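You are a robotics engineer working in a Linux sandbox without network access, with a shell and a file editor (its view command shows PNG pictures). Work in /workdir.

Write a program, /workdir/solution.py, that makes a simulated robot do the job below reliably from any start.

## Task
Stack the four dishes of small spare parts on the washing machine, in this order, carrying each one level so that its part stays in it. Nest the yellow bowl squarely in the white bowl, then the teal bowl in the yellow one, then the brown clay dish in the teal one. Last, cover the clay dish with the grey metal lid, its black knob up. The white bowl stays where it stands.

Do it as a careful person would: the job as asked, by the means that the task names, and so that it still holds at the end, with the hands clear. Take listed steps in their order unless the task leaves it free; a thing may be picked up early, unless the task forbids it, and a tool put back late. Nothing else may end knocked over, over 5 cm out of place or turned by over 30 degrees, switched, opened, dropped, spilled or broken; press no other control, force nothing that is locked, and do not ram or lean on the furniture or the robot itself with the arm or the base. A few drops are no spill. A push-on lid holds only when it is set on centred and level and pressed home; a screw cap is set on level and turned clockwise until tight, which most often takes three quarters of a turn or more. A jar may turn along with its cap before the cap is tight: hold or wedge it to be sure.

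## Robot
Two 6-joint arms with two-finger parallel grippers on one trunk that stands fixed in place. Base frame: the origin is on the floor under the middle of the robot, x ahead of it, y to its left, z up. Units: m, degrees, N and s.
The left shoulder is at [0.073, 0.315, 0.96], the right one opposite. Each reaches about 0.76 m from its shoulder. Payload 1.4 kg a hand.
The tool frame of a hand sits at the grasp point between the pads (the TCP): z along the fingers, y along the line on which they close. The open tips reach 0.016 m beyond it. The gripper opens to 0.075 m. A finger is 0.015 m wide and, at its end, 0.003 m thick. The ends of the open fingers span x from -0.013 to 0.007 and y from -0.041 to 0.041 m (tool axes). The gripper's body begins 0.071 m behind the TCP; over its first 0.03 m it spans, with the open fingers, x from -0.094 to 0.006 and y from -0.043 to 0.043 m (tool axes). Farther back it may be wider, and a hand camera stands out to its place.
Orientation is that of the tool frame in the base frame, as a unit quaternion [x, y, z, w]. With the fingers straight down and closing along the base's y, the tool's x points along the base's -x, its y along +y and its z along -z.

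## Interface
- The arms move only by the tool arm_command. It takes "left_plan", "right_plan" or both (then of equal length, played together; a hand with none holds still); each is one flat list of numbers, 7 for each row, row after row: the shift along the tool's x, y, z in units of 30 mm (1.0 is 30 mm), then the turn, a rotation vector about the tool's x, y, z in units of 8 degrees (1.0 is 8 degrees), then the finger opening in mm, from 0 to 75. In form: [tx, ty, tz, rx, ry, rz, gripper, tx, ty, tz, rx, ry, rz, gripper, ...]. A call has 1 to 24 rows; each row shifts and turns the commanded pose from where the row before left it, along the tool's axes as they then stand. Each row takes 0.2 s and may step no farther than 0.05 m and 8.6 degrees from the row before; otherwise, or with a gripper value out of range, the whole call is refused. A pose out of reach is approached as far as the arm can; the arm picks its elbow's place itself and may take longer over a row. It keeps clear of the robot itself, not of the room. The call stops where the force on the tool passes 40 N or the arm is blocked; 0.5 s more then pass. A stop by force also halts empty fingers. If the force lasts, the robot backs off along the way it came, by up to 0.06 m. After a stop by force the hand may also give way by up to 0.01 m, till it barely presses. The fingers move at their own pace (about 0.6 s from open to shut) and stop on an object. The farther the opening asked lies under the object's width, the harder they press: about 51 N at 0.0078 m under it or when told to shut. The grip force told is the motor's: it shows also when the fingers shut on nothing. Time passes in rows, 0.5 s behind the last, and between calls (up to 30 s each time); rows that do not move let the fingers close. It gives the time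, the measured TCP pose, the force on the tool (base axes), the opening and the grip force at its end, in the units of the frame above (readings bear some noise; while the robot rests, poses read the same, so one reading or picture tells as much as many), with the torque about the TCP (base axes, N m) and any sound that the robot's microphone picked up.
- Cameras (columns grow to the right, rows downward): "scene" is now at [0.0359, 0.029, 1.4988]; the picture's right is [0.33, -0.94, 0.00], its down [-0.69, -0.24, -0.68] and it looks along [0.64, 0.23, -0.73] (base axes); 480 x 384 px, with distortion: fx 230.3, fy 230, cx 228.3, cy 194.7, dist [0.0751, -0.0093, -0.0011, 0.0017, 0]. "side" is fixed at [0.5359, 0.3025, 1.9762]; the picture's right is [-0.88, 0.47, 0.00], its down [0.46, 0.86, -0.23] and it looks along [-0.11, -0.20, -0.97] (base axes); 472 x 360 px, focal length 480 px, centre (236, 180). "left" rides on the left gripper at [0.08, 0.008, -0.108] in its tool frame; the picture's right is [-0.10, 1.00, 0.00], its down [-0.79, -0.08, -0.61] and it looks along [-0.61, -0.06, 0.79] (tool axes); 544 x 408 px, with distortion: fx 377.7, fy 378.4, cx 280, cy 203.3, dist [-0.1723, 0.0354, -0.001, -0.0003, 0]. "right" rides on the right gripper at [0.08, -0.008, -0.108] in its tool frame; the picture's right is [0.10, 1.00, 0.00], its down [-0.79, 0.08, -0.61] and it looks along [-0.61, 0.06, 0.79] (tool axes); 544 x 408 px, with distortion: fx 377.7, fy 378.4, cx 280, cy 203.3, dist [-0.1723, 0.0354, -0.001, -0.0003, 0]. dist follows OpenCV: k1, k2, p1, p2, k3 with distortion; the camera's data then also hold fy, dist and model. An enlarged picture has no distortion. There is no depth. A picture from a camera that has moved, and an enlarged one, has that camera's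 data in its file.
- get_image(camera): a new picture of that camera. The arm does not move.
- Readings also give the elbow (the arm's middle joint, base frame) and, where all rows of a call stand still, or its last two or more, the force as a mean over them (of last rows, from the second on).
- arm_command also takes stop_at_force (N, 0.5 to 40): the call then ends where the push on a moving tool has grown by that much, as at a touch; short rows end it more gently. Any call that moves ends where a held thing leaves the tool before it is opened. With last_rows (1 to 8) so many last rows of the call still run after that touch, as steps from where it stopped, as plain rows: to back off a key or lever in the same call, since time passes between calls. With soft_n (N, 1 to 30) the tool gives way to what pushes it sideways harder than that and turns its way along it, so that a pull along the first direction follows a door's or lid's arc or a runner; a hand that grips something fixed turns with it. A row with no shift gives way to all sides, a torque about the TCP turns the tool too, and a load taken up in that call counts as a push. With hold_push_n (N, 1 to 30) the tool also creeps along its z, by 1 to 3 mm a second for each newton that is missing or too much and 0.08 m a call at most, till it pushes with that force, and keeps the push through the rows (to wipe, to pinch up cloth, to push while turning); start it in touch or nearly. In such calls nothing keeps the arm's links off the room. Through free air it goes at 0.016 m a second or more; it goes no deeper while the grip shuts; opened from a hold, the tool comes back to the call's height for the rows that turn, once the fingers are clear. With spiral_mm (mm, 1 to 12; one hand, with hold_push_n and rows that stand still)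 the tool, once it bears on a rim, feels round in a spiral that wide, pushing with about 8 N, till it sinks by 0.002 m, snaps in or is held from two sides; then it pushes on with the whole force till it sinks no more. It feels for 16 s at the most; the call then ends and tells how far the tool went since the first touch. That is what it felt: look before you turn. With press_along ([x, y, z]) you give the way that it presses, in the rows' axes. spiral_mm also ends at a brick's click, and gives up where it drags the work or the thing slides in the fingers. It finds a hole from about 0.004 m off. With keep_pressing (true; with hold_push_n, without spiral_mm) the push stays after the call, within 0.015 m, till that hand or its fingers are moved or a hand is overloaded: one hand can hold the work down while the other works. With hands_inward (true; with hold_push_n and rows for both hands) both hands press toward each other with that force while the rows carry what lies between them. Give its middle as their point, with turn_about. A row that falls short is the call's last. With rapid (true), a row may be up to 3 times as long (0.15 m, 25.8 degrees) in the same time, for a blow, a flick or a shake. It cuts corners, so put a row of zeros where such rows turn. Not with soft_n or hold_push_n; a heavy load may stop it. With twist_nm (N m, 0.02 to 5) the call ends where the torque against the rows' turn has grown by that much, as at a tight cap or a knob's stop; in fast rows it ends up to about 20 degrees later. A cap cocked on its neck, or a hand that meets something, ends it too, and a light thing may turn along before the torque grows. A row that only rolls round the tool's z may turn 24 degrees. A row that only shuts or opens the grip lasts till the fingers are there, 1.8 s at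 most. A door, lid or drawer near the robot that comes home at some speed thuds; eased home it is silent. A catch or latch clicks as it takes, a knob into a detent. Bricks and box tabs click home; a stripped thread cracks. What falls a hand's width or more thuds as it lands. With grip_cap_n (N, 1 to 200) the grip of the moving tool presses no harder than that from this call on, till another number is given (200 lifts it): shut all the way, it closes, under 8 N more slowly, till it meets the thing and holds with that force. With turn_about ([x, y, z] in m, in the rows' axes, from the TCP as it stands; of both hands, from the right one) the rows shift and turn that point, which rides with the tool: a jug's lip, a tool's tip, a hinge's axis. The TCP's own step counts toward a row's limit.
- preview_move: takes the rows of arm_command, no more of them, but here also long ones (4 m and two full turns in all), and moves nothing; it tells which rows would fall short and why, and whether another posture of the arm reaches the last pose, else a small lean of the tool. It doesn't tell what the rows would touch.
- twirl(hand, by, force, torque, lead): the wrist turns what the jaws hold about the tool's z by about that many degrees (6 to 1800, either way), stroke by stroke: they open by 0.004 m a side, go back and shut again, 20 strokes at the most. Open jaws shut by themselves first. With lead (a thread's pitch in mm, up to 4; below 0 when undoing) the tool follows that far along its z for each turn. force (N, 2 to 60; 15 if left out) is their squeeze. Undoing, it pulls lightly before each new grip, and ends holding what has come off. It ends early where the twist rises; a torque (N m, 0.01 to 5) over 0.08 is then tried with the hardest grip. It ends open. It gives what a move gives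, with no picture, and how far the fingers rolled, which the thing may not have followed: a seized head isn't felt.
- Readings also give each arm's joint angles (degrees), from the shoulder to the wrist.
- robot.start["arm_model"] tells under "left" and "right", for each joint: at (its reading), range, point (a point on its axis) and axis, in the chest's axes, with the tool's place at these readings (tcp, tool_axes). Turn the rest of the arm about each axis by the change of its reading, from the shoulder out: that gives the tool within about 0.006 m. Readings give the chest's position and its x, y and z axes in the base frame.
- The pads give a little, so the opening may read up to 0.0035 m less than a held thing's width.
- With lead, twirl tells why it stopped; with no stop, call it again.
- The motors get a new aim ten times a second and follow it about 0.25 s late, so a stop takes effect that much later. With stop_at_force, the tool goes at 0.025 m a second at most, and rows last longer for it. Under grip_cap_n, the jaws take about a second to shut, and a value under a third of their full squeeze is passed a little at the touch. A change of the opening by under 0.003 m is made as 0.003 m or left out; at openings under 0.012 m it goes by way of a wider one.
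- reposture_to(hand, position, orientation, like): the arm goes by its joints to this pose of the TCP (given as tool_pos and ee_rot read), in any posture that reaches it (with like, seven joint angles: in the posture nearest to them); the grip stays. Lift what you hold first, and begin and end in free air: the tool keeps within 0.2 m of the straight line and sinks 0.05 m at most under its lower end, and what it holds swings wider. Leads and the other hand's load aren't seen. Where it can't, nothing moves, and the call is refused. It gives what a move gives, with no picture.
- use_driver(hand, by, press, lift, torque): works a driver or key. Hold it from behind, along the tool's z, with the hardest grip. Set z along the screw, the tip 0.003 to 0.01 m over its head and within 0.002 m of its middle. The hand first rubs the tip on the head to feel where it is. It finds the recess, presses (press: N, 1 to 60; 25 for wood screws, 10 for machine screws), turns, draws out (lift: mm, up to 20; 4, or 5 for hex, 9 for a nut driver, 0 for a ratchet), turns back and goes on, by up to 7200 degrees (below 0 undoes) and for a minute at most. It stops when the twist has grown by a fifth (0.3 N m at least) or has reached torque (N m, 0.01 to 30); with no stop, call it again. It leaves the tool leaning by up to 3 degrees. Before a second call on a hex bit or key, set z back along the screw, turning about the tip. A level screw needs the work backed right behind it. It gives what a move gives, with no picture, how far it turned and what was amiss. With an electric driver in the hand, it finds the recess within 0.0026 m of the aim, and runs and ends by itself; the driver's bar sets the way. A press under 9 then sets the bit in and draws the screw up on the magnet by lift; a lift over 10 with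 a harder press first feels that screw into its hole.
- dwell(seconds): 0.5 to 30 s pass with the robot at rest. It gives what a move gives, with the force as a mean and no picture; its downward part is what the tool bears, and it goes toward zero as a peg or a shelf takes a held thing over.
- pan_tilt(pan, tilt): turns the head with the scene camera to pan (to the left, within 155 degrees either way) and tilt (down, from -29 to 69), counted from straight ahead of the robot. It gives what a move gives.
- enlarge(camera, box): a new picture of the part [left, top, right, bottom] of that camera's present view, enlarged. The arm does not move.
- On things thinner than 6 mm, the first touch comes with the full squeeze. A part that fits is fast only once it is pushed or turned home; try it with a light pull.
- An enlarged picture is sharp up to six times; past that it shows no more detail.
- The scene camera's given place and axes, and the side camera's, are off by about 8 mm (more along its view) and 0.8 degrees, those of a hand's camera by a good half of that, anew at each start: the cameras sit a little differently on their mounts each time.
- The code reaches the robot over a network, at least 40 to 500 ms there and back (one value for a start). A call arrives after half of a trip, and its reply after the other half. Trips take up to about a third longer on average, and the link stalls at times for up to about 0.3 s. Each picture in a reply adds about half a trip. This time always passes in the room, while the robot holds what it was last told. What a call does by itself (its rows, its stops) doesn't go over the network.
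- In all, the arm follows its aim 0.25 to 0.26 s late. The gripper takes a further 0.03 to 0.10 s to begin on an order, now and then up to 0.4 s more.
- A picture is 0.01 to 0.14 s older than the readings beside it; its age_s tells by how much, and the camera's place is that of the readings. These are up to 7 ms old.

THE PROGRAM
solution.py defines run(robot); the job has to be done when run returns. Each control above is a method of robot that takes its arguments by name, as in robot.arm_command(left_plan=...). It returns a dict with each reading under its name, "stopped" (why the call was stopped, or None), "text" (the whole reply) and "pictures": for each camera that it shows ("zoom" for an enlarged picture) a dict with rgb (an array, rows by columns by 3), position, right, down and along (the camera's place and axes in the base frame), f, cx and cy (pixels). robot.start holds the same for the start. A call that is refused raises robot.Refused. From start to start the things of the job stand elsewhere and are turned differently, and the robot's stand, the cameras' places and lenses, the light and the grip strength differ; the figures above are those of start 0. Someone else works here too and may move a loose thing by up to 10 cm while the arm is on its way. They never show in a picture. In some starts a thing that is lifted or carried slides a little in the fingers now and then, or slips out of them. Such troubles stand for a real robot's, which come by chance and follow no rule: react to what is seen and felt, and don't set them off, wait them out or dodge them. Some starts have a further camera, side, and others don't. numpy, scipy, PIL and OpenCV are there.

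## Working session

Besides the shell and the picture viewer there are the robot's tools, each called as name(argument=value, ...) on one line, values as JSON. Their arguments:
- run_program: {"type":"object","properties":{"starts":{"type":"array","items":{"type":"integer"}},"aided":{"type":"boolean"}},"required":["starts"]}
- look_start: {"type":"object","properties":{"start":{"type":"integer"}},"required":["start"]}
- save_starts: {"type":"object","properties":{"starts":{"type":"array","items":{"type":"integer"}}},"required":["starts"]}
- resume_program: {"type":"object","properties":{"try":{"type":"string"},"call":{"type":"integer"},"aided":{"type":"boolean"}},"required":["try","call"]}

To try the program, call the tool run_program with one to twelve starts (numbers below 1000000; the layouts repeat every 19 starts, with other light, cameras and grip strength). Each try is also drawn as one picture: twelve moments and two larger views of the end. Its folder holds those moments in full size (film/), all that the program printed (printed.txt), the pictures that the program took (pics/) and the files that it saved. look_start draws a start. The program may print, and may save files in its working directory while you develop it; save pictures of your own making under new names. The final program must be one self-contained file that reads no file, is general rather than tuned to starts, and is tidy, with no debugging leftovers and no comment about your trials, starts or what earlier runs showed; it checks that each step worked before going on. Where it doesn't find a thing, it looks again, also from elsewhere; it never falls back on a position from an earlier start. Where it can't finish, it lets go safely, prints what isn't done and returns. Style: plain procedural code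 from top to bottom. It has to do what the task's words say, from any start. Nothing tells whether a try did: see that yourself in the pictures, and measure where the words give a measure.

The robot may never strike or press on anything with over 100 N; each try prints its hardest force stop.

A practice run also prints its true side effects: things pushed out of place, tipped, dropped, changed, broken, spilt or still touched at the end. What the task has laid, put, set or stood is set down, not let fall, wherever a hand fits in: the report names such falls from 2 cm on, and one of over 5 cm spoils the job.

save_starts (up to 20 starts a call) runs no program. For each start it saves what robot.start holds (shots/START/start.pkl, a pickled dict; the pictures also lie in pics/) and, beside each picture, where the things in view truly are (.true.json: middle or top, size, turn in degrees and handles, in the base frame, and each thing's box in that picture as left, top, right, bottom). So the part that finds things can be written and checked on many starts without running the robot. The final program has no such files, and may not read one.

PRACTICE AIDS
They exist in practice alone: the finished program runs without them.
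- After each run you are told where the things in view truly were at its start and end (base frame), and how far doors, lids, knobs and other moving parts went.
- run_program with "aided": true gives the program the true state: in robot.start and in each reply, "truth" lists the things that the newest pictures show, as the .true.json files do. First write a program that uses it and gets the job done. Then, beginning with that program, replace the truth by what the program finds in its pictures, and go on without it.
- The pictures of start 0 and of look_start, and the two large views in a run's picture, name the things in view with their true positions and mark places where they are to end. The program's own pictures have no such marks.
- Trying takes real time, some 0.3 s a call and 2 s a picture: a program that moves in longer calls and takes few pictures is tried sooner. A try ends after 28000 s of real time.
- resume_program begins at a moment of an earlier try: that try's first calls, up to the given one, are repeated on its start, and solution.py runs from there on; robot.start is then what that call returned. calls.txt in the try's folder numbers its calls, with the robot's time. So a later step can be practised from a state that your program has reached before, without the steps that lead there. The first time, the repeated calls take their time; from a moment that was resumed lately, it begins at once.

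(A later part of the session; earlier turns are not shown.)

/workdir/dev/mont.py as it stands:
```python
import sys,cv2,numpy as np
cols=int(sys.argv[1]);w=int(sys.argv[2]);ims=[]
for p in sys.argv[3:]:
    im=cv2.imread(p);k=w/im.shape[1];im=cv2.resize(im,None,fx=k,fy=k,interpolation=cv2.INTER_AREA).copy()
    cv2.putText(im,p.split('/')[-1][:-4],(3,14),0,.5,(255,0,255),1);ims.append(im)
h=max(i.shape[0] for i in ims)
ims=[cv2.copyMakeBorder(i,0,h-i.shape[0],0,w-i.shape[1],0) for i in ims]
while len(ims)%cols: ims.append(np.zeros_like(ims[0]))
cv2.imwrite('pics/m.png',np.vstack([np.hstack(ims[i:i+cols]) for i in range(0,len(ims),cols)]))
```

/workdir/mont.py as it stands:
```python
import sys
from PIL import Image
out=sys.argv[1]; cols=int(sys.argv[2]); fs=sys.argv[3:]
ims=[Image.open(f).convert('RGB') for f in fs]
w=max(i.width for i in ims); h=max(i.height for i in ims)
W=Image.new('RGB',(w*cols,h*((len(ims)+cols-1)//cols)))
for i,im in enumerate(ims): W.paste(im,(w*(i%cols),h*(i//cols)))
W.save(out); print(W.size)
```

run_program(starts=[126,127,128,129,130,131,132,133,134,135], aided=false)

```text
start 126: the program ran to its end; ended at 392 s after 261 calls; force stops 0; side effects: none; picture: runs/058_start126/film.png
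truly, at the start (base frame, m): plastic bowl middle [0.5, 0.252, 0.883], turned 90.0 degrees; breakfast bowl top [0.56, 0.052, 0.855], turned 90.0 degrees; plastic bowl middle [0.68, -0.138, 0.883], turned 90.0 degrees; mill bowl top [0.5, 0.252, 0.855], turned 90.0 degrees; clay bowl middle [0.68, 0.232, 0.878], turned 90.0 degrees; fruit bowl top [0.68, -0.138, 0.855], turned 90.0 degrees; pot lid middle [0.5, -0.158, 0.873], turned 90.0 degrees; washing machine start button middle [0.404, -0.175, 0.76], slid to -0.0 (shut 0.0, open 0.002); coat button middle [0.5, 0.252, 0.857], turned 90.0 degrees; washing machine soap drawer middle [0.487, 0.266, 0.77], slid to 0.0 (shut 0.0, open 0.2); tumble dryer start button middle [0.384, 0.465, 0.76], slid to -0.0 (shut 0.0, open 0.002); clothes peg middle [0.483, 0.47, 0.855], turned 121.0 degrees; arm of a red peg middle [0.491, 0.477, 0.855], turned to -0.0 degrees (shut 0.0, open 22.0); washing machine program dial middle [0.396, 0.085, 0.776], turned to -0.0 degrees (shut 0.0, open 315.0); washing machine power button middle [0.404, -0.07, 0.76], slid to -0.0 (shut 0.0, open 0.002); clothes peg middle [0.506, 0.53, 0.855], turned 113.0 degrees
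truly, at the end (base frame, m): plastic bowl middle [0.56, 0.052, 0.904], turned 76.0 degrees; breakfast bowl top [0.56, 0.053, 0.855], turned 89.0 degrees; plastic bowl middle [0.56, 0.053, 0.93], turned 112.0 degrees; mill bowl top [0.56, 0.052, 0.875], turned 76.0 degrees; clay bowl middle [0.56, 0.052, 0.967], turned 72.0 degrees; fruit bowl top [0.56, 0.052, 0.902], turned 112.0 degrees; pot lid middle [0.561, 0.054, 1.018], turned 111.0 degrees; clothes peg middle [0.466, 0.574, 0.855], turned 53.0 degrees; arm of a yellow peg middle [0.476, 0.569, 0.855], turned to -0.0 degrees (shut 0.0, open 22.0); clothes peg middle [0.483, 0.47, 0.855], turned 121.0 degrees; arm of a red peg middle [0.491, 0.477, 0.855], turned to -0.0 degrees (shut 0.0, open 22.0); clothes peg middle [0.506, 0.53, 0.855], turned 113.0 degrees; arm of a blue peg middle [0.515, 0.536, 0.855], turned to -0.0 degrees (shut 0.0, open 22.0); clothes peg middle [0.481, 0.635, 0.855], turned -164.0 degrees; arm of a pink peg middle [0.476, 0.645, 0.855], turned to -0.0 degrees (shut 0.0, open 22.0); arm of a pink peg middle [0.465, 0.682, 0.855], turned to -0.0 degrees (shut 0.0, open 22.0)
truly, parts that move: washing machine start button slides from 0 (shut) to 2 (open) mm: -0 at the start, -0 to -0 on the way, -0 at the end; washing machine soap drawer slides from 0 (shut) to 200 (open) mm: 0 at the start, 0 to 0 on the way, 0 at the end; tumble dryer start button slides from 0 (shut) to 2 (open) mm: -0 at the start, -0 to -0 on the way, -0 at the end; arm of a red peg turns from 0 (shut) to 22 (open) degrees: -0 at the start, -0 to -0 on the way, -0 at the end; washing machine program dial turns from 0 (shut) to 315 (open) degrees: -0 at the start, -0 to -0 on the way, -0 at the end; washing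 machine power button slides from 0 (shut) to 2 (open) mm: -0 at the start, -0 to -0 on the way, -0 at the end; arm of a blue peg turns from 0 (shut) to 22 (open) degrees: -0 at the start, -0 to -0 on the way, -0 at the end; arm of a green peg turns from 0 (shut) to 22 (open) degrees: -0 at the start, -0 to -0 on the way, -0 at the end
Done: the dishes are stacked and covered.

start 127: the program ran to its end; ended at 323 s after 268 calls; force stops 0; side effects: none; picture: runs/058_start127/film.png
truly, at the start (base frame, m): plastic bowl middle [0.421, 0.25, 0.883], turned 90.0 degrees; breakfast bowl top [0.481, 0.05, 0.855], turned 90.0 degrees; plastic bowl middle [0.601, -0.14, 0.883], turned 90.0 degrees; mill bowl top [0.421, 0.25, 0.855], turned 90.0 degrees; clay bowl middle [0.601, 0.23, 0.878], turned 90.0 degrees; fruit bowl top [0.601, -0.14, 0.855], turned 90.0 degrees; pot lid middle [0.421, -0.16, 0.873], turned 90.0 degrees; coat button middle [0.421, 0.25, 0.857], turned 90.0 degrees; clothes peg middle [0.433, 0.42, 0.855], turned 121.0 degrees; arm of a red peg middle [0.441, 0.427, 0.855], turned to -0.0 degrees (shut 0.0, open 22.0); washing machine start button middle [0.354, -0.225, 0.76], slid to -0.0 (shut 0.0, open 0.002); washing machine soap drawer middle [0.437, 0.216, 0.77], slid to 0.0 (shut 0.0, open 0.2); clothes peg middle [0.529, 0.432, 0.855], turned 4.0 degrees; clothes peg middle [0.456, 0.48, 0.855], turned 113.0 degrees; arm of a blue peg middle [0.465, 0.486, 0.855], turned to -0.0 degrees (shut 0.0, open 22.0); arm of a green peg middle [0.521, 0.471, 0.855], turned to -0.0 degrees (shut 0.0, open 22.0)
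truly, at the end (base frame, m): plastic bowl middle [0.484, 0.052, 0.906], turned 72.0 degrees; breakfast bowl top [0.484, 0.052, 0.855], turned 93.0 degrees; plastic bowl middle [0.484, 0.052, 0.933], turned 109.0 degrees; mill bowl top [0.484, 0.051, 0.878], turned 72.0 degrees; clay bowl middle [0.482, 0.051, 0.969], turned 67.0 degrees; fruit bowl top [0.485, 0.052, 0.905], turned 109.0 degrees; pot lid middle [0.483, 0.053, 1.02], turned 111.0 degrees; clothes peg middle [0.416, 0.524, 0.855], turned 53.0 degrees; arm of a yellow peg middle [0.426, 0.519, 0.855], turned to -0.0 degrees (shut 0.0, open 22.0); clothes peg middle [0.431, 0.585, 0.855], turned -164.0 degrees; arm of a pink peg middle [0.426, 0.595, 0.855], turned to -0.0 degrees (shut 0.0, open 22.0); clothes peg middle [0.456, 0.48, 0.855], turned 113.0 degrees; arm of a blue peg middle [0.465, 0.486, 0.855], turned to -0.0 degrees (shut 0.0, open 22.0); arm of a pink peg middle [0.415, 0.632, 0.855], turned to -0.0 degrees (shut 0.0, open 22.0); clothes peg middle [0.415, 0.643, 0.855], turned -10.0 degrees; clothes peg middle [0.433, 0.42, 0.855], turned 121.0 degrees
truly, parts that move: arm of a red peg turns from 0 (shut) to 22 (open) degrees: -0 at the start, -0 to -0 on the way, -0 at the end; washing machine start button slides from 0 (shut) to 2 (open) mm: -0 at the start, -0 to -0 on the way, -0 at the end; washing machine soap drawer slides from 0 (shut) to 200 (open) mm: 0 at the start, 0 to 0 on the way, 0 at the end; arm of a blue peg turns from 0 (shut) to 22 (open) degrees: -0 at the start, -0 to -0 on the way, -0 at the end; arm of a green peg turns from 0 (shut) to 22 (open) degrees: -0 at the start, -0 to -0 on the way, -0 at the end; washing machine power button slides from 0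 (shut) to 2 (open) mm: -0 at the start, -0 to -0 on the way, -0 at the end; arm of a yellow peg turns from 0 (shut) to 22 (open) degrees: -0 at the start, -0 to -0 on the way, -0 at the end; arm of a pink peg turns from 0 (shut) to 22 (open) degrees: -0 at the start, -0 to -0 on the way, -0 at the end
Done: the dishes are stacked and covered.

start 128: the program ran to its end; ended at 366 s after 247 calls; force stops 0; side effects: none; picture: runs/058_start128/film.png
truly, at the start (base frame, m): plastic bowl middle [0.55, 0.316, 0.883], turned 90.0 degrees; breakfast bowl top [0.61, 0.116, 0.855], turned 90.0 degrees; plastic bowl middle [0.73, -0.074, 0.883], turned 90.0 degrees; mill bowl top [0.55, 0.316, 0.855], turned 90.0 degrees; clay bowl middle [0.73, 0.296, 0.878], turned 90.0 degrees; fruit bowl top [0.73, -0.074, 0.855], turned 90.0 degrees; pot lid middle [0.534, -0.071, 0.873], turned 104.0 degrees; tumble dryer power button middle [0.434, 0.62, 0.76], slid to -0.0 (shut 0.0, open 0.002); tumble dryer start button middle [0.434, 0.515, 0.76], slid to -0.0 (shut 0.0, open 0.002); washing machine start button middle [0.454, -0.125, 0.76], slid to -0.0 (shut 0.0, open 0.002); clothes peg middle [0.516, 0.624, 0.855], turned 53.0 degrees; arm of a yellow peg middle [0.526, 0.619, 0.855], turned to -0.0 degrees (shut 0.0, open 22.0); clothes peg middle [0.533, 0.52, 0.855], turned 121.0 degrees; arm of a red peg middle [0.541, 0.527, 0.855], turned to -0.0 degrees (shut 0.0, open 22.0); tumble dryer program dial middle [0.426, 0.775, 0.776], turned to -0.0 degrees (shut 0.0, open 315.0); clothes peg middle [0.531, 0.685, 0.855], turned -164.0 degrees
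truly, at the end (base frame, m): plastic bowl middle [0.611, 0.119, 0.906], turned 70.0 degrees; breakfast bowl top [0.611, 0.119, 0.855], turned 90.0 degrees; plastic bowl middle [0.611, 0.119, 0.94], turned 88.0 degrees; mill bowl top [0.611, 0.118, 0.878], turned 70.0 degrees; clay bowl middle [0.608, 0.12, 0.977], turned 78.0 degrees; fruit bowl top [0.612, 0.119, 0.912], turned 88.0 degrees; pot lid middle [0.609, 0.121, 1.028], turned 123.0 degrees; clothes peg middle [0.533, 0.52, 0.855], turned 121.0 degrees; arm of a red peg middle [0.541, 0.527, 0.855], turned to -0.0 degrees (shut 0.0, open 22.0); clothes peg middle [0.516, 0.624, 0.855], turned 53.0 degrees; arm of a yellow peg middle [0.526, 0.619, 0.855], turned to -0.0 degrees (shut 0.0, open 22.0); clothes peg middle [0.556, 0.58, 0.855], turned 113.0 degrees; arm of a blue peg middle [0.565, 0.586, 0.855], turned to -0.0 degrees (shut 0.0, open 22.0); clothes peg middle [0.531, 0.685, 0.855], turned -164.0 degrees; arm of a pink peg middle [0.526, 0.695, 0.855], turned to -0.0 degrees (shut 0.0, open 22.0); arm of a green peg middle [0.621, 0.571, 0.855], turned to -0.0 degrees (shut 0.0, open 22.0)
truly, parts that move: tumble dryer power button slides from 0 (shut) to 2 (open) mm: -0 at the start, -0 to -0 on the way, -0 at the end; tumble dryer start button slides from 0 (shut) to 2 (open) mm: -0 at the start, -0 to -0 on the way, -0 at the end; washing machine start button slides from 0 (shut) to 2 (open) mm: -0 at the start, -0 to -0 on the way, -0 at the end; arm of a yellow peg turns from 0 (shut) to 22 (open) degrees: -0 at the start, -0 to -0 on the way, -0 at the end; arm of a red peg turns from 0 (shut) to 22 (open) degrees: -0 at the start, -0 to -0 on the way, -0 at the end; tumble dryer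 program dial turns from 0 (shut) to 315 (open) degrees: -0 at the start, -0 to -0 on the way, -0 at the end; arm of a pink peg turns from 0 (shut) to 22 (open) degrees: -0 at the start, -0 to -0 on the way, -0 at the end; arm of a blue peg turns from 0 (shut) to 22 (open) degrees: -0 at the start, -0 to -0 on the way, -0 at the end
Done: the dishes are stacked and covered.

start 129: the program ran to its end; ended at 305 s after 244 calls; force stops 0; side effects: none; picture: runs/058_start129/film.png
truly, at the start (base frame, m): plastic bowl middle [0.5, 0.213, 0.883], turned 90.0 degrees; breakfast bowl top [0.56, 0.013, 0.855], turned 90.0 degrees; plastic bowl middle [0.68, -0.177, 0.883], turned 90.0 degrees; mill bowl top [0.5, 0.213, 0.855], turned 90.0 degrees; clay bowl middle [0.68, 0.193, 0.878], turned 90.0 degrees; fruit bowl top [0.68, -0.177, 0.855], turned 90.0 degrees; pot lid middle [0.5, -0.197, 0.873], turned 90.0 degrees; washing machine start button middle [0.404, -0.225, 0.76], slid to -0.0 (shut 0.0, open 0.002); tumble dryer start button middle [0.384, 0.415, 0.76], slid to -0.0 (shut 0.0, open 0.002); washing machine power button middle [0.404, -0.12, 0.76], slid to -0.0 (shut 0.0, open 0.002); coat button middle [0.5, 0.213, 0.857], turned 90.0 degrees; clothes peg middle [0.483, 0.42, 0.855], turned 121.0 degrees; arm of a red peg middle [0.491, 0.427, 0.855], turned to -0.0 degrees (shut 0.0, open 22.0); washing machine soap drawer middle [0.487, 0.216, 0.77], slid to 0.0 (shut 0.0, open 0.2); tumble dryer power button middle [0.384, 0.52, 0.76], slid to -0.0 (shut 0.0, open 0.002); clothes peg middle [0.506, 0.48, 0.855], turned 113.0 degrees
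truly, at the end (base frame, m): plastic bowl middle [0.563, 0.014, 0.905], turned 69.0 degrees; breakfast bowl top [0.563, 0.014, 0.855], turned 90.0 degrees; plastic bowl middle [0.563, 0.014, 0.932], turned 105.0 degrees; mill bowl top [0.563, 0.014, 0.877], turned 69.0 degrees; clay bowl middle [0.563, 0.014, 0.969], turned 66.0 degrees; fruit bowl top [0.563, 0.014, 0.904], turned 105.0 degrees; pot lid middle [0.563, 0.016, 1.02], turned 109.0 degrees; clothes peg middle [0.466, 0.524, 0.855], turned 53.0 degrees; arm of a yellow peg middle [0.476, 0.519, 0.855], turned to -0.0 degrees (shut 0.0, open 22.0); clothes peg middle [0.481, 0.585, 0.855], turned -164.0 degrees; arm of a pink peg middle [0.476, 0.595, 0.855], turned to -0.0 degrees (shut 0.0, open 22.0); arm of a pink peg middle [0.465, 0.632, 0.855], turned to -0.0 degrees (shut 0.0, open 22.0); clothes peg middle [0.506, 0.48, 0.855], turned 113.0 degrees; clothes peg middle [0.465, 0.643, 0.855], turned -10.0 degrees; arm of a blue peg middle [0.515, 0.486, 0.855], turned to -0.0 degrees (shut 0.0, open 22.0); clothes peg middle [0.483, 0.42, 0.855], turned 121.0 degrees
truly, parts that move: washing machine start button slides from 0 (shut) to 2 (open) mm: -0 at the start, -0 to -0 on the way, -0 at the end; tumble dryer start button slides from 0 (shut) to 2 (open) mm: -0 at the start, -0 to -0 on the way, -0 at the end; washing machine power button slides from 0 (shut) to 2 (open) mm: -0 at the start, -0 to -0 on the way, -0 at the end; arm of a red peg turns from 0 (shut) to 22 (open) degrees: -0 at the start, -0 to -0 on the way, -0 at the end; washing machine soap drawer slides from 0 (shut) to 200 (open) mm: 0 at the start, 0 to 0 on the way, 0 at the end; tumble dryer power button slides from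 0 (shut) to 2 (open) mm: -0 at the start, -0 to -0 on the way, -0 at the end; arm of a yellow peg turns from 0 (shut) to 22 (open) degrees: -0 at the start, -0 to -0 on the way, -0 at the end; arm of a pink peg turns from 0 (shut) to 22 (open) degrees: -0 at the start, -0 to -0 on the way, -0 at the end
Done: the dishes are stacked and covered.

start 130: the program ran to its end; ended at 521 s after 338 calls; force stops 0; side effects: peg was pushed out of place; peg was pushed out of place; picture: runs/058_start130/film.png
truly, at the start (base frame, m): plastic bowl middle [0.544, 0.25, 0.883], turned 90.0 degrees; breakfast bowl top [0.604, 0.05, 0.855], turned 90.0 degrees; plastic bowl middle [0.724, -0.14, 0.883], turned 90.0 degrees; mill bowl top [0.544, 0.25, 0.855], turned 90.0 degrees; clay bowl middle [0.724, 0.23, 0.878], turned 90.0 degrees; fruit bowl top [0.724, -0.14, 0.855], turned 90.0 degrees; pot lid middle [0.514, -0.186, 0.873], turned 0.0 degrees; washing machine start button middle [0.404, -0.225, 0.76], slid to -0.0 (shut 0.0, open 0.002); clothes peg middle [0.483, 0.42, 0.855], turned 121.0 degrees; coat button middle [0.544, 0.25, 0.857], turned 90.0 degrees; arm of a red peg middle [0.491, 0.427, 0.855], turned to -0.0 degrees (shut 0.0, open 22.0); tumble dryer start button middle [0.384, 0.415, 0.76], slid to -0.0 (shut 0.0, open 0.002); washing machine soap drawer middle [0.487, 0.216, 0.77], slid to 0.0 (shut 0.0, open 0.2); clothes peg middle [0.506, 0.48, 0.855], turned 113.0 degrees; washing machine power button middle [0.404, -0.12, 0.76], slid to -0.0 (shut 0.0, open 0.002); arm of a blue peg middle [0.515, 0.486, 0.855], turned to -0.0 degrees (shut 0.0, open 22.0)
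truly, at the end (base frame, m): plastic bowl middle [0.604, 0.05, 0.906], turned 75.0 degrees; breakfast bowl top [0.604, 0.05, 0.855], turned 90.0 degrees; plastic bowl middle [0.604, 0.05, 0.932], turned 111.0 degrees; mill bowl top [0.605, 0.049, 0.878], turned 75.0 degrees; clay bowl middle [0.602, 0.05, 0.969], turned 118.0 degrees; fruit bowl top [0.604, 0.05, 0.904], turned 111.0 degrees; pot lid middle [0.604, 0.052, 1.02], turned 22.0 degrees; clothes peg middle [0.466, 0.524, 0.855], turned 53.0 degrees; arm of a yellow peg middle [0.476, 0.519, 0.855], turned to -0.0 degrees (shut 0.0, open 22.0); clothes peg middle [0.481, 0.585, 0.855], turned -164.0 degrees; arm of a pink peg middle [0.476, 0.595, 0.855], turned to -0.0 degrees (shut 0.0, open 22.0); clothes peg middle [0.506, 0.48, 0.855], turned 113.0 degrees; arm of a pink peg middle [0.465, 0.632, 0.855], turned to -0.0 degrees (shut 0.0, open 22.0); arm of a blue peg middle [0.515, 0.486, 0.855], turned to -0.0 degrees (shut 0.0, open 22.0); clothes peg middle [0.465, 0.643, 0.855], turned -10.0 degrees; clothes peg middle [0.483, 0.42, 0.855], turned 121.0 degrees
truly, parts that move: washing machine start button slides from 0 (shut) to 2 (open) mm: -0 at the start, -0 to -0 on the way, -0 at the end; arm of a red peg turns from 0 (shut) to 22 (open) degrees: -0 at the start, -0 to -0 on the way, -0 at the end; tumble dryer start button slides from 0 (shut) to 2 (open) mm: -0 at the start, -0 to -0 on the way, -0 at the end; washing machine soap drawer slides from 0 (shut) to 200 (open) mm: 0 at the start, 0 to 0 on the way, 0 at the end; washing machine power button slides from 0 (shut) to 2 (open) mm: -0 at the start, -0 to -0 on the way, -0 at the end; arm of a blue peg turns from 0 (shut) to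 22 (open) degrees: -0 at the start, -0 to -0 on the way, -0 at the end; arm of a yellow peg turns from 0 (shut) to 22 (open) degrees: -0 at the start, -0 to -0 on the way, -0 at the end; arm of a green peg turns from 0 (shut) to 22 (open) degrees: -0 at the start, -0 to -0 on the way, -0 at the end
The clay dish: it slipped out of the fingers.
Done: the dishes are stacked and covered.

start 131: the program ran to its end; ended at 565 s after 348 calls; force stops 0; side effects: none; picture: runs/058_start131/film.png
truly, at the start (base frame, m): plastic bowl middle [0.55, 0.329, 0.883], turned 90.0 degrees; breakfast bowl top [0.61, 0.129, 0.855], turned 90.0 degrees; plastic bowl middle [0.73, -0.061, 0.883], turned 90.0 degrees; mill bowl top [0.55, 0.329, 0.855], turned 90.0 degrees; clay bowl middle [0.73, 0.309, 0.878], turned 90.0 degrees; fruit bowl top [0.73, -0.061, 0.855], turned 90.0 degrees; pot lid middle [0.55, -0.081, 0.873], turned 90.0 degrees; tumble dryer power button middle [0.434, 0.62, 0.76], slid to -0.0 (shut 0.0, open 0.002); tumble dryer start button middle [0.434, 0.515, 0.76], slid to -0.0 (shut 0.0, open 0.002); washing machine start button middle [0.454, -0.125, 0.76], slid to -0.0 (shut 0.0, open 0.002); clothes peg middle [0.516, 0.624, 0.855], turned 53.0 degrees; arm of a yellow peg middle [0.526, 0.619, 0.855], turned to -0.0 degrees (shut 0.0, open 22.0); clothes peg middle [0.533, 0.52, 0.855], turned 121.0 degrees; tumble dryer program dial middle [0.426, 0.775, 0.776], turned to -0.0 degrees (shut 0.0, open 315.0); arm of a red peg middle [0.541, 0.527, 0.855], turned to -0.0 degrees (shut 0.0, open 22.0); clothes peg middle [0.531, 0.685, 0.855], turned -164.0 degrees
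truly, at the end (base frame, m): plastic bowl middle [0.611, 0.13, 0.903], turned 66.0 degrees; breakfast bowl top [0.611, 0.13, 0.855], turned 90.0 degrees; plastic bowl middle [0.611, 0.13, 0.937], turned 87.0 degrees; mill bowl top [0.611, 0.13, 0.875], turned 66.0 degrees; clay bowl middle [0.611, 0.131, 0.974], turned 79.0 degrees; fruit bowl top [0.611, 0.129, 0.909], turned 87.0 degrees; pot lid middle [0.609, 0.134, 1.025], turned 100.0 degrees; clothes peg middle [0.533, 0.52, 0.855], turned 121.0 degrees; arm of a red peg middle [0.541, 0.527, 0.855], turned to -0.0 degrees (shut 0.0, open 22.0); clothes peg middle [0.516, 0.624, 0.855], turned 53.0 degrees; arm of a yellow peg middle [0.526, 0.619, 0.855], turned to -0.0 degrees (shut 0.0, open 22.0); clothes peg middle [0.556, 0.58, 0.855], turned 113.0 degrees; arm of a blue peg middle [0.565, 0.586, 0.855], turned to -0.0 degrees (shut 0.0, open 22.0); clothes peg middle [0.531, 0.685, 0.855], turned -164.0 degrees; arm of a pink peg middle [0.526, 0.695, 0.855], turned to -0.0 degrees (shut 0.0, open 22.0); arm of a green peg middle [0.621, 0.571, 0.855], turned to -0.0 degrees (shut 0.0, open 22.0)
truly, parts that move: tumble dryer power button slides from 0 (shut) to 2 (open) mm: -0 at the start, -0 to -0 on the way, -0 at the end; tumble dryer start button slides from 0 (shut) to 2 (open) mm: -0 at the start, -0 to -0 on the way, -0 at the end; washing machine start button slides from 0 (shut) to 2 (open) mm: -0 at the start, -0 to -0 on the way, -0 at the end; arm of a yellow peg turns from 0 (shut) to 22 (open) degrees: -0 at the start, -0 to -0 on the way, -0 at the end; tumble dryer program dial turns from 0 (shut) to 315 (open) degrees: -0 at the start, -0 to -0 on the way, -0 at the end; arm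 of a red peg turns from 0 (shut) to 22 (open) degrees: -0 at the start, -0 to -0 on the way, -0 at the end; arm of a pink peg turns from 0 (shut) to 22 (open) degrees: -0 at the start, -0 to -0 on the way, -0 at the end; arm of a blue peg turns from 0 (shut) to 22 (open) degrees: -0 at the start, -0 to -0 on the way, -0 at the end
The lid: it slipped out of the fingers.
The lid: it slipped out of the fingers.
The lid: it slipped out of the fingers.
Done: the dishes are stacked and covered.

start 132: the program ran to its end; ended at 421 s after 256 calls; force stops 0; side effects: none; picture: runs/058_start132/film.png
truly, at the start (base frame, m): plastic bowl middle [0.45, 0.281, 0.883], turned 90.0 degrees; breakfast bowl top [0.51, 0.081, 0.855], turned 90.0 degrees; plastic bowl middle [0.63, -0.109, 0.883], turned 90.0 degrees; mill bowl top [0.45, 0.281, 0.855], turned 90.0 degrees; clay bowl middle [0.63, 0.261, 0.878], turned 90.0 degrees; fruit bowl top [0.63, -0.109, 0.855], turned 90.0 degrees; pot lid middle [0.435, -0.153, 0.873], turned -66.0 degrees; coat button middle [0.45, 0.281, 0.857], turned 90.0 degrees; washing machine start button middle [0.354, -0.225, 0.76], slid to -0.0 (shut 0.0, open 0.002); tumble dryer start button middle [0.334, 0.415, 0.76], slid to -0.0 (shut 0.0, open 0.002); clothes peg middle [0.433, 0.42, 0.855], turned 121.0 degrees; arm of a red peg middle [0.441, 0.427, 0.855], turned to -0.0 degrees (shut 0.0, open 22.0); washing machine soap drawer middle [0.437, 0.216, 0.77], slid to 0.0 (shut 0.0, open 0.2); washing machine power button middle [0.354, -0.12, 0.76], slid to -0.0 (shut 0.0, open 0.002); clothes peg middle [0.456, 0.48, 0.855], turned 113.0 degrees; arm of a blue peg middle [0.465, 0.486, 0.855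], turned to -0.0 degrees (shut 0.0, open 22.0)
truly, at the end (base frame, m): plastic bowl middle [0.511, 0.081, 0.9], turned 64.0 degrees; breakfast bowl top [0.511, 0.081, 0.855], turned 90.0 degrees; plastic bowl middle [0.511, 0.081, 0.932], turned 108.0 degrees; mill bowl top [0.512, 0.081, 0.872], turned 64.0 degrees; clay bowl middle [0.512, 0.081, 0.969], turned 74.0 degrees; fruit bowl top [0.511, 0.081, 0.904], turned 108.0 degrees; pot lid middle [0.514, 0.08, 1.02], turned -43.0 degrees; clothes peg middle [0.416, 0.524, 0.855], turned 53.0 degrees; arm of a yellow peg middle [0.426, 0.519, 0.855], turned to -0.0 degrees (shut 0.0, open 22.0); clothes peg middle [0.431, 0.585, 0.855], turned -164.0 degrees; arm of a pink peg middle [0.426, 0.595, 0.855], turned to -0.0 degrees (shut 0.0, open 22.0); clothes peg middle [0.456, 0.48, 0.855], turned 113.0 degrees; arm of a blue peg middle [0.465, 0.486, 0.855], turned to -0.0 degrees (shut 0.0, open 22.0); arm of a pink peg middle [0.415, 0.632, 0.855], turned to -0.0 degrees (shut 0.0, open 22.0); clothes peg middle [0.433, 0.42, 0.855], turned 121.0 degrees; arm of a red peg middle [0.441, 0.427, 0.855], turned to -0.0 degrees (shut 0.0, open 22.0)
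truly, parts that move: washing machine start button slides from 0 (shut) to 2 (open) mm: -0 at the start, -0 to -0 on the way, -0 at the end; tumble dryer start button slides from 0 (shut) to 2 (open) mm: -0 at the start, -0 to -0 on the way, -0 at the end; arm of a red peg turns from 0 (shut) to 22 (open) degrees: -0 at the start, -0 to -0 on the way, -0 at the end; washing machine soap drawer slides from 0 (shut) to 200 (open) mm: 0 at the start, 0 to 0 on the way, 0 at the end; washing machine power button slides from 0 (shut) to 2 (open) mm: -0 at the start, -0 to -0 on the way, -0 at the end; arm of a blue peg turns from 0 (shut) to 22 (open) degrees: -0 at the start, -0 to -0 on the way, -0 at the end; arm of a yellow peg turns from 0 (shut) to 22 (open) degrees: -0 at the start, -0 to -0 on the way, -0 at the end; arm of a pink peg turns from 0 (shut) to 22 (open) degrees: -0 at the start, -0 to -0 on the way, -0 at the end
Done: the dishes are stacked and covered.

start 133: the program ran to its end; ended at 309 s after 237 calls; force stops 0; side effects: none; picture: runs/058_start133/film.png
truly, at the start (base frame, m): plastic bowl middle [0.45, 0.314, 0.883], turned 90.0 degrees; breakfast bowl top [0.51, 0.114, 0.855], turned 90.0 degrees; plastic bowl middle [0.63, -0.076, 0.883], turned 90.0 degrees; mill bowl top [0.45, 0.314, 0.855], turned 90.0 degrees; clay bowl middle [0.63, 0.294, 0.878], turned 90.0 degrees; fruit bowl top [0.63, -0.076, 0.855], turned 90.0 degrees; pot lid middle [0.45, -0.096, 0.873], turned 90.0 degrees; tumble dryer power button middle [0.334, 0.62, 0.76], slid to -0.0 (shut 0.0, open 0.002); tumble dryer start button middle [0.334, 0.515, 0.76], slid to -0.0 (shut 0.0, open 0.002); clothes peg middle [0.416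, 0.624, 0.855], turned 53.0 degrees; arm of a yellow peg middle [0.426, 0.619, 0.855], turned to -0.0 degrees (shut 0.0, open 22.0); clothes peg middle [0.433, 0.52, 0.855], turned 121.0 degrees; arm of a red peg middle [0.441, 0.527, 0.855], turned to -0.0 degrees (shut 0.0, open 22.0); clothes peg middle [0.456, 0.58, 0.855], turned 113.0 degrees; clothes peg middle [0.431, 0.685, 0.855], turned -164.0 degrees; arm of a pink peg middle [0.426, 0.695, 0.855], turned to -0.0 degrees (shut 0.0, open 22.0)
truly, at the end (base frame, m): plastic bowl middle [0.51, 0.114, 0.906], turned 70.0 degrees; breakfast bowl top [0.51, 0.114, 0.855], turned 90.0 degrees; plastic bowl middle [0.51, 0.114, 0.937], turned 113.0 degrees; mill bowl top [0.51, 0.114, 0.878], turned 70.0 degrees; clay bowl middle [0.51, 0.114, 0.974], turned 74.0 degrees; fruit bowl top [0.511, 0.114, 0.909], turned 113.0 degrees; pot lid middle [0.511, 0.115, 1.025], turned 113.0 degrees; clothes peg middle [0.433, 0.52, 0.855], turned 121.0 degrees; arm of a red peg middle [0.441, 0.527, 0.855], turned to -0.0 degrees (shut 0.0, open 22.0); clothes peg middle [0.456, 0.58, 0.855], turned 113.0 degrees; arm of a blue peg middle [0.465, 0.586, 0.855], turned to -0.0 degrees (shut 0.0, open 22.0); arm of a yellow peg middle [0.426, 0.619, 0.855], turned to -0.0 degrees (shut 0.0, open 22.0); clothes peg middle [0.416, 0.624, 0.855], turned 53.0 degrees; arm of a green peg middle [0.521, 0.571, 0.855], turned to -0.0 degrees (shut 0.0, open 22.0); clothes peg middle [0.529, 0.532, 0.855], turned 4.0 degrees; arm of a yellow peg middle [0.532, 0.521, 0.855], turned to -0.0 degrees (shut 0.0, open 22.0)
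truly, parts that move: tumble dryer power button slides from 0 (shut) to 2 (open) mm: -0 at the start, -0 to -0 on the way, -0 at the end; tumble dryer start button slides from 0 (shut) to 2 (open) mm: -0 at the start, -0 to -0 on the way, -0 at the end; arm of a yellow peg turns from 0 (shut) to 22 (open) degrees: -0 at the start, -0 to -0 on the way, -0 at the end; arm of a red peg turns from 0 (shut) to 22 (open) degrees: -0 at the start, -0 to -0 on the way, -0 at the end; arm of a pink peg turns from 0 (shut) to 22 (open) degrees: -0 at the start, -0 to -0 on the way, -0 at the end; washing machine start button slides from 0 (shut) to 2 (open) mm: -0 at the start, -0 to -0 on the way, -0 at the end; arm of a blue peg turns from 0 (shut) to 22 (open) degrees: -0 at the start, -0 to -0 on the way, -0 at the end; arm of a green peg turns from 0 (shut) to 22 (open) degrees: -0 at the start, -0 to -0 on the way, -0 at the end
Done: the dishes are stacked and covered.

start 134: the program ran to its end; ended at 418 s after 261 calls; force stops 0; side effects: none; picture: runs/058_start134/film.png
truly, at the start (base frame, m): plastic bowl middle [0.471, 0.25, 0.883], turned 90.0 degrees; breakfast bowl top [0.531, 0.05, 0.855], turned 90.0 degrees; plastic bowl middle [0.651, -0.14, 0.883], turned 90.0 degrees; mill bowl top [0.471, 0.25, 0.855], turned 90.0 degrees; clay bowl middle [0.651, 0.23, 0.878], turned 90.0 degrees; fruit bowl top [0.651, -0.14, 0.855], turned 90.0 degrees; pot lid middle [0.471, -0.16, 0.873], turned 90.0 degrees; washing machine start button middle [0.404, -0.225, 0.76], slid to -0.0 (shut 0.0, open 0.002); coat button middle [0.471, 0.25, 0.857], turned 90.0 degrees; tumble dryer start button middle [0.384, 0.415, 0.76], slid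 to -0.0 (shut 0.0, open 0.002); clothes peg middle [0.483, 0.42, 0.855], turned 121.0 degrees; washing machine power button middle [0.404, -0.12, 0.76], slid to -0.0 (shut 0.0, open 0.002); arm of a red peg middle [0.491, 0.427, 0.855], turned to -0.0 degrees (shut 0.0, open 22.0); washing machine soap drawer middle [0.487, 0.216, 0.77], slid to 0.0 (shut 0.0, open 0.2); clothes peg middle [0.506, 0.48, 0.855], turned 113.0 degrees; arm of a yellow peg middle [0.476, 0.519, 0.855], turned to -0.0 degrees (shut 0.0, open 22.0)
truly, at the end (base frame, m): plastic bowl middle [0.531, 0.05, 0.906], turned 71.0 degrees; breakfast bowl top [0.531, 0.05, 0.855], turned 89.0 degrees; plastic bowl middle [0.531, 0.05, 0.933], turned 107.0 degrees; mill bowl top [0.531, 0.05, 0.878], turned 71.0 degrees; clay bowl middle [0.53, 0.049, 0.97], turned 68.0 degrees; fruit bowl top [0.531, 0.05, 0.905], turned 107.0 degrees; pot lid middle [0.529, 0.051, 1.021], turned 110.0 degrees; clothes peg middle [0.466, 0.524, 0.855], turned 53.0 degrees; arm of a yellow peg middle [0.476, 0.519, 0.855], turned to -0.0 degrees (shut 0.0, open 22.0); clothes peg middle [0.481, 0.585, 0.855], turned -164.0 degrees; arm of a pink peg middle [0.476, 0.595, 0.855], turned to -0.0 degrees (shut 0.0, open 22.0); clothes peg middle [0.506, 0.48, 0.855], turned 113.0 degrees; arm of a pink peg middle [0.465, 0.632, 0.855], turned to -0.0 degrees (shut 0.0, open 22.0); arm of a blue peg middle [0.515, 0.486, 0.855], turned to -0.0 degrees (shut 0.0, open 22.0); clothes peg middle [0.483, 0.42, 0.855], turned 121.0 degrees; clothes peg middle [0.465, 0.643, 0.855], turned -10.0 degrees
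truly, parts that move: washing machine start button slides from 0 (shut) to 2 (open) mm: -0 at the start, -0 to -0 on the way, -0 at the end; tumble dryer start button slides from 0 (shut) to 2 (open) mm: -0 at the start, -0 to -0 on the way, -0 at the end; washing machine power button slides from 0 (shut) to 2 (open) mm: -0 at the start, -0 to -0 on the way, -0 at the end; arm of a red peg turns from 0 (shut) to 22 (open) degrees: -0 at the start, -0 to -0 on the way, -0 at the end; washing machine soap drawer slides from 0 (shut) to 200 (open) mm: 0 at the start, 0 to 0 on the way, 0 at the end; arm of a yellow peg turns from 0 (shut) to 22 (open) degrees: -0 at the start, -0 to -0 on the way, -0 at the end; arm of a pink peg turns from 0 (shut) to 22 (open) degrees: -0 at the start, -0 to -0 on the way, -0 at the end; arm of a pink peg turns from 0 (shut) to 22 (open) degrees: -0 at the start, -0 to -0 on the way, -0 at the end
The lid: it is no longer where it was seen.
Done: the dishes are stacked and covered.

start 135: the program ran to its end; ended at 303 s after 246 calls; force stops 0; side effects: none; picture: runs/058_start135/film.png
truly, at the start (base frame, m): plastic bowl middle [0.527, 0.3, 0.883], turned 90.0 degrees; breakfast bowl top [0.587, 0.1, 0.855], turned 90.0 degrees; plastic bowl middle [0.707, -0.09, 0.883], turned 90.0 degrees; mill bowl top [0.527, 0.3, 0.855], turned 90.0 degrees; clay bowl middle [0.707, 0.28, 0.878], turned 90.0 degrees; fruit bowl top [0.707, -0.09, 0.855], turned 90.0 degrees; pot lid middle [0.502, -0.136, 0.873], turned -148.0 degrees; tumble dryer power button middle [0.384, 0.57, 0.76], slid to -0.0 (shut 0.0, open 0.002); washing machine start button middle [0.404, -0.175, 0.76], slid to -0.0 (shut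 0.0, open 0.002); clothes peg middle [0.466, 0.574, 0.855], turned 53.0 degrees; arm of a yellow peg middle [0.476, 0.569, 0.855], turned to -0.0 degrees (shut 0.0, open 22.0); tumble dryer start button middle [0.384, 0.465, 0.76], slid to -0.0 (shut 0.0, open 0.002); tumble dryer program dial middle [0.376, 0.725, 0.776], turned to -0.0 degrees (shut 0.0, open 315.0); clothes peg middle [0.481, 0.635, 0.855], turned -164.0 degrees; arm of a pink peg middle [0.476, 0.645, 0.855], turned to -0.0 degrees (shut 0.0, open 22.0); arm of a pink peg middle [0.465, 0.682, 0.855], turned to -0.0 degrees (shut 0.0, open 22.0)
truly, at the end (base frame, m): plastic bowl middle [0.59, 0.101, 0.902], turned 63.0 degrees; breakfast bowl top [0.589, 0.1, 0.855], turned 88.0 degrees; plastic bowl middle [0.589, 0.1, 0.929], turned 99.0 degrees; mill bowl top [0.591, 0.101, 0.874], turned 63.0 degrees; clay bowl middle [0.584, 0.1, 0.964], turned 61.0 degrees; fruit bowl top [0.59, 0.101, 0.901], turned 99.0 degrees; pot lid middle [0.589, 0.1, 1.014], turned -124.0 degrees; clothes peg middle [0.466, 0.574, 0.855], turned 53.0 degrees; arm of a yellow peg middle [0.476, 0.569, 0.855], turned to -0.0 degrees (shut 0.0, open 22.0); clothes peg middle [0.483, 0.47, 0.855], turned 121.0 degrees; arm of a red peg middle [0.491, 0.477, 0.855], turned to -0.0 degrees (shut 0.0, open 22.0); clothes peg middle [0.506, 0.53, 0.855], turned 113.0 degrees; arm of a blue peg middle [0.515, 0.536, 0.855], turned to -0.0 degrees (shut 0.0, open 22.0); clothes peg middle [0.481, 0.635, 0.855], turned -164.0 degrees; arm of a pink peg middle [0.476, 0.645, 0.855], turned to -0.0 degrees (shut 0.0, open 22.0); arm of a pink peg middle [0.465, 0.682, 0.855], turned to -0.0 degrees (shut 0.0, open 22.0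)
truly, parts that move: tumble dryer power button slides from 0 (shut) to 2 (open) mm: -0 at the start, -0 to -0 on the way, -0 at the end; washing machine start button slides from 0 (shut) to 2 (open) mm: -0 at the start, -0 to -0 on the way, -0 at the end; arm of a yellow peg turns from 0 (shut) to 22 (open) degrees: -0 at the start, -0 to -0 on the way, -0 at the end; tumble dryer start button slides from 0 (shut) to 2 (open) mm: -0 at the start, -0 to -0 on the way, -0 at the end; tumble dryer program dial turns from 0 (shut) to 315 (open) degrees: -0 at the start, -0 to -0 on the way, -0 at the end; arm of a pink peg turns from 0 (shut) to 22 (open) degrees: -0 at the start, -0 to -0 on the way, -0 at the end; arm of a pink peg turns from 0 (shut) to 22 (open) degrees: -0 at the start, -0 to -0 on the way, -0 at the end; arm of a red peg turns from 0 (shut) to 22 (open) degrees: -0 at the start, -0 to -0 on the way, -0 at the end
Done: the dishes are stacked and covered.
```

View /workdir/runs/058_start130/film.png

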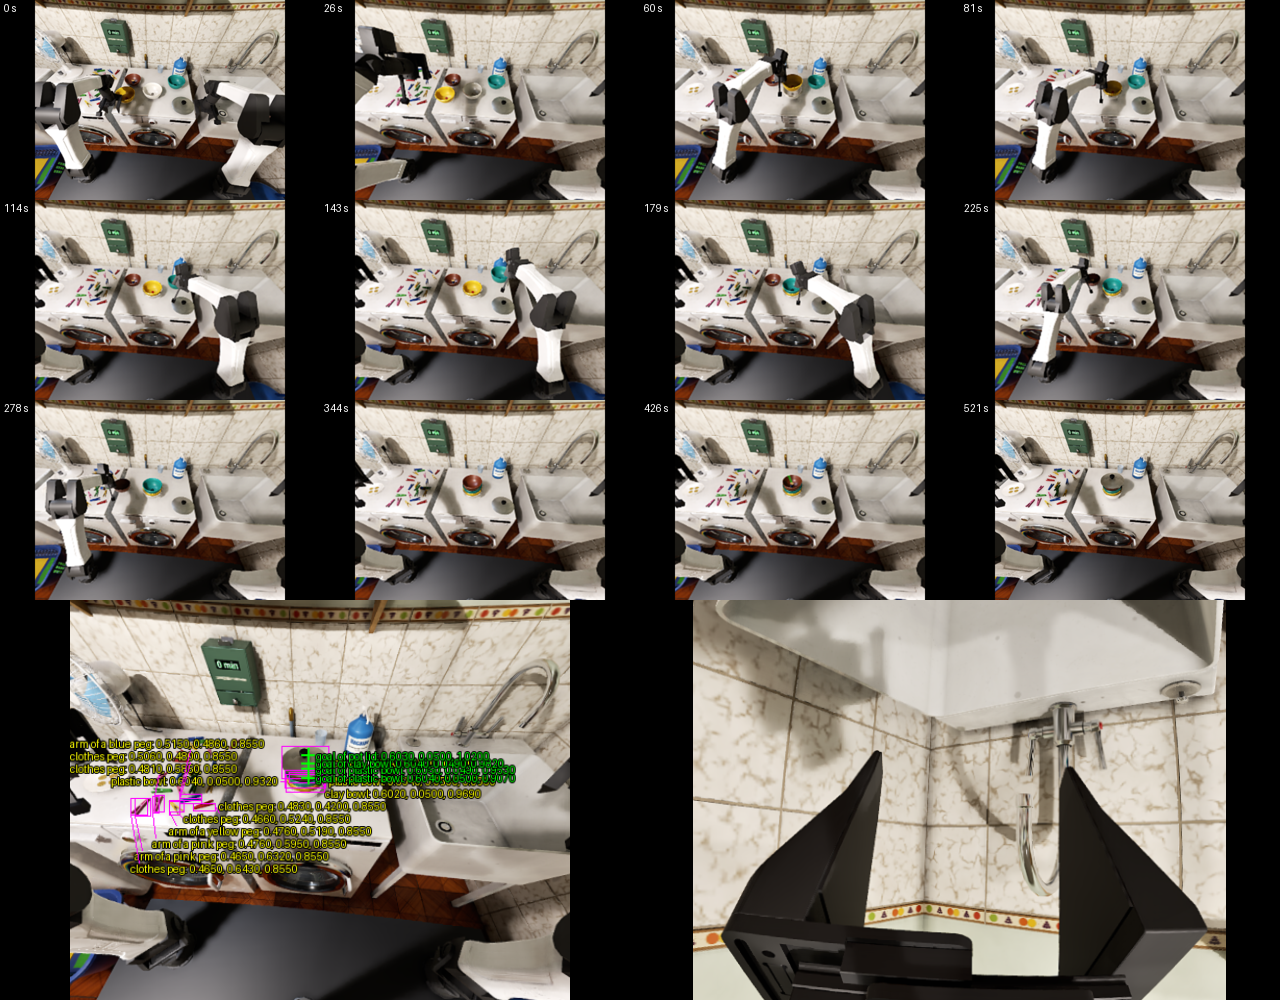

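```bash
cd /workdir && ls runs/058_start130/film; ls runs/058_start130/pics/*.png | awk -F/ '$4+0>160 && $4+0<300 {printf "%s ", $4}'
```

```text
00_0s.png
01_26s.png
02_60s.png
03_81s.png
04_114s.png
05_143s.png
06_179s.png
07_225s.png
08_278s.png
09_344s.png
10_426s.png
11_521s.png
161_zoom.png 162_zoom.png 163_zoom.png 168_left.png 173_left.png 177_left.png 184_zoom.png 196_zoom.png 197_zoom.png 198_zoom.png 199_zoom.png 200_zoom.png 201_zoom.png 206_left.png 209_left.png 212_left.png 219_zoom.png 222_zoom.png 223_zoom.png 227_zoom.png 230_zoom.png 232_zoom.png 234_zoom.png 236_zoom.png 239_zoom.png 241_zoom.png 243_zoom.png 245_zoom.png 247_zoom.png 249_zoom.png 251_zoom.png 253_zoom.png 255_zoom.png 258_zoom.png 269_zoom.png 270_zoom.png 271_zoom.png 272_zoom.png 278_left.png 282_left.png 286_left.png 294_left.png 296_left.png 298_left.png 
```

```bash
cd /workdir && P=runs/058_start130/pics; python3 dev/mont.py 3 480 $P/{184,197,198,201}_zoom.png $P/206_left.png $P/219_zoom.png $P/222_zoom.png $P/270_zoom.png $(ls $P/*zoom.png | awk -F/ '$4+0>300' | head -2 | tail -1)
```

```text
(no output)
```

View /workdir/pics/m.png

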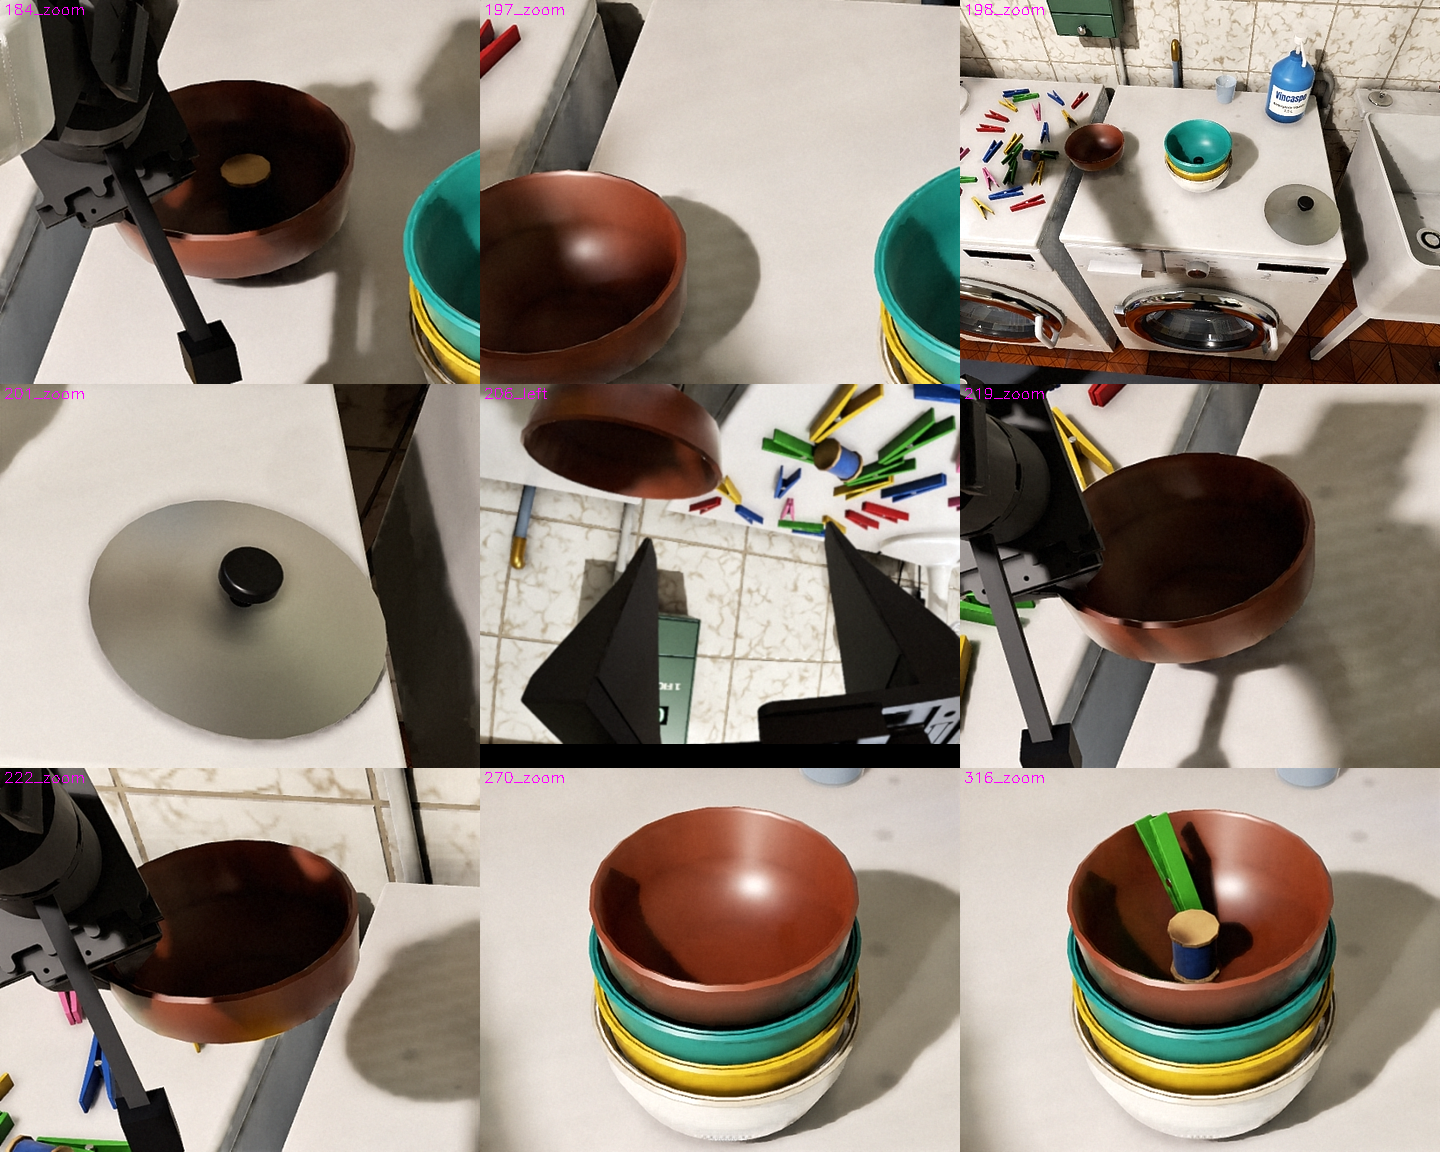

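```bash
cd /workdir && python3 dev/mont.py 5 290 $(for s in 126 127 128 129 130 131 132 133 134 135; do ls runs/058_start$s/pics/*zoom.png | tail -1; done) && cmp solution.py dev/solution_v33_final.py && cmp solution.py runs/058_start135/solution.py && echo "solution.py is the file that ran"; grep -n "open(\|dbg\|DBG\|truth\|start [0-9]\|trial" solution.py; grep -n "print(" solution.py; grep -n "#" solution.py | grep -v "^[0-9]*:# ----"
```

```text
solution.py is the file that ran
1019:            print(f"Backing out: {setback}.")
1029:        print(f"The {WORDS[name]}: {setback}.")
1097:            print("The reel has been upset, and no hand can reach it there.")
1148:        print(f"Giving up: {trouble}.")
1151:    print(f"Not done: {'; '.join(undone)}." if undone else "Done: the dishes are stacked and covered.")
28:# Each thing is made of convex round parts: a profile of (radius, height) and a colour.
40:CREASES = {"clay": [(0.0696, 0.0544), (0.067, 0.056)]}  # circles that show inside the outline, seen from above
43:SEAT = {"yellow": 0.017, "teal": 0.029, "clay": 0.039, "lid": 0.056}  # foot over the foot of the dish below
44:BITE = {"yellow": 0.018, "teal": 0.023, "clay": 0.027, "lid": 0}  # finger tips under the rim
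46:# The share of its outline that a free thing shows.
48:COVERED = {"white": 0.3, "yellow": 0.13, "teal": 0.2, "clay": 0.13}  # the least that shows under a held dish
50:MOST_LEAN = 7  # degrees by which a carried dish may be tipped
52:FLOOR = 0.005  # a dish's floor over its foot
59:PLAY = np.array([0.2, 0.62, 0.42, 0.28, 0.32, 0.18])  # degrees by which friction holds each joint back
60:STRETCH = 0.0005  # how far the arm reaches out as it is rid of a load
61:# The edges of one open finger that the hand's camera sees, in the tool frame.
64:# Balls (x, y, z, radius) round the camera, its stalk, the gripper's body and the fingers.
956:        aim = blend(aim, tool, relief / max(sag, 1e-6))  # the arm unbends as the load leaves it
```

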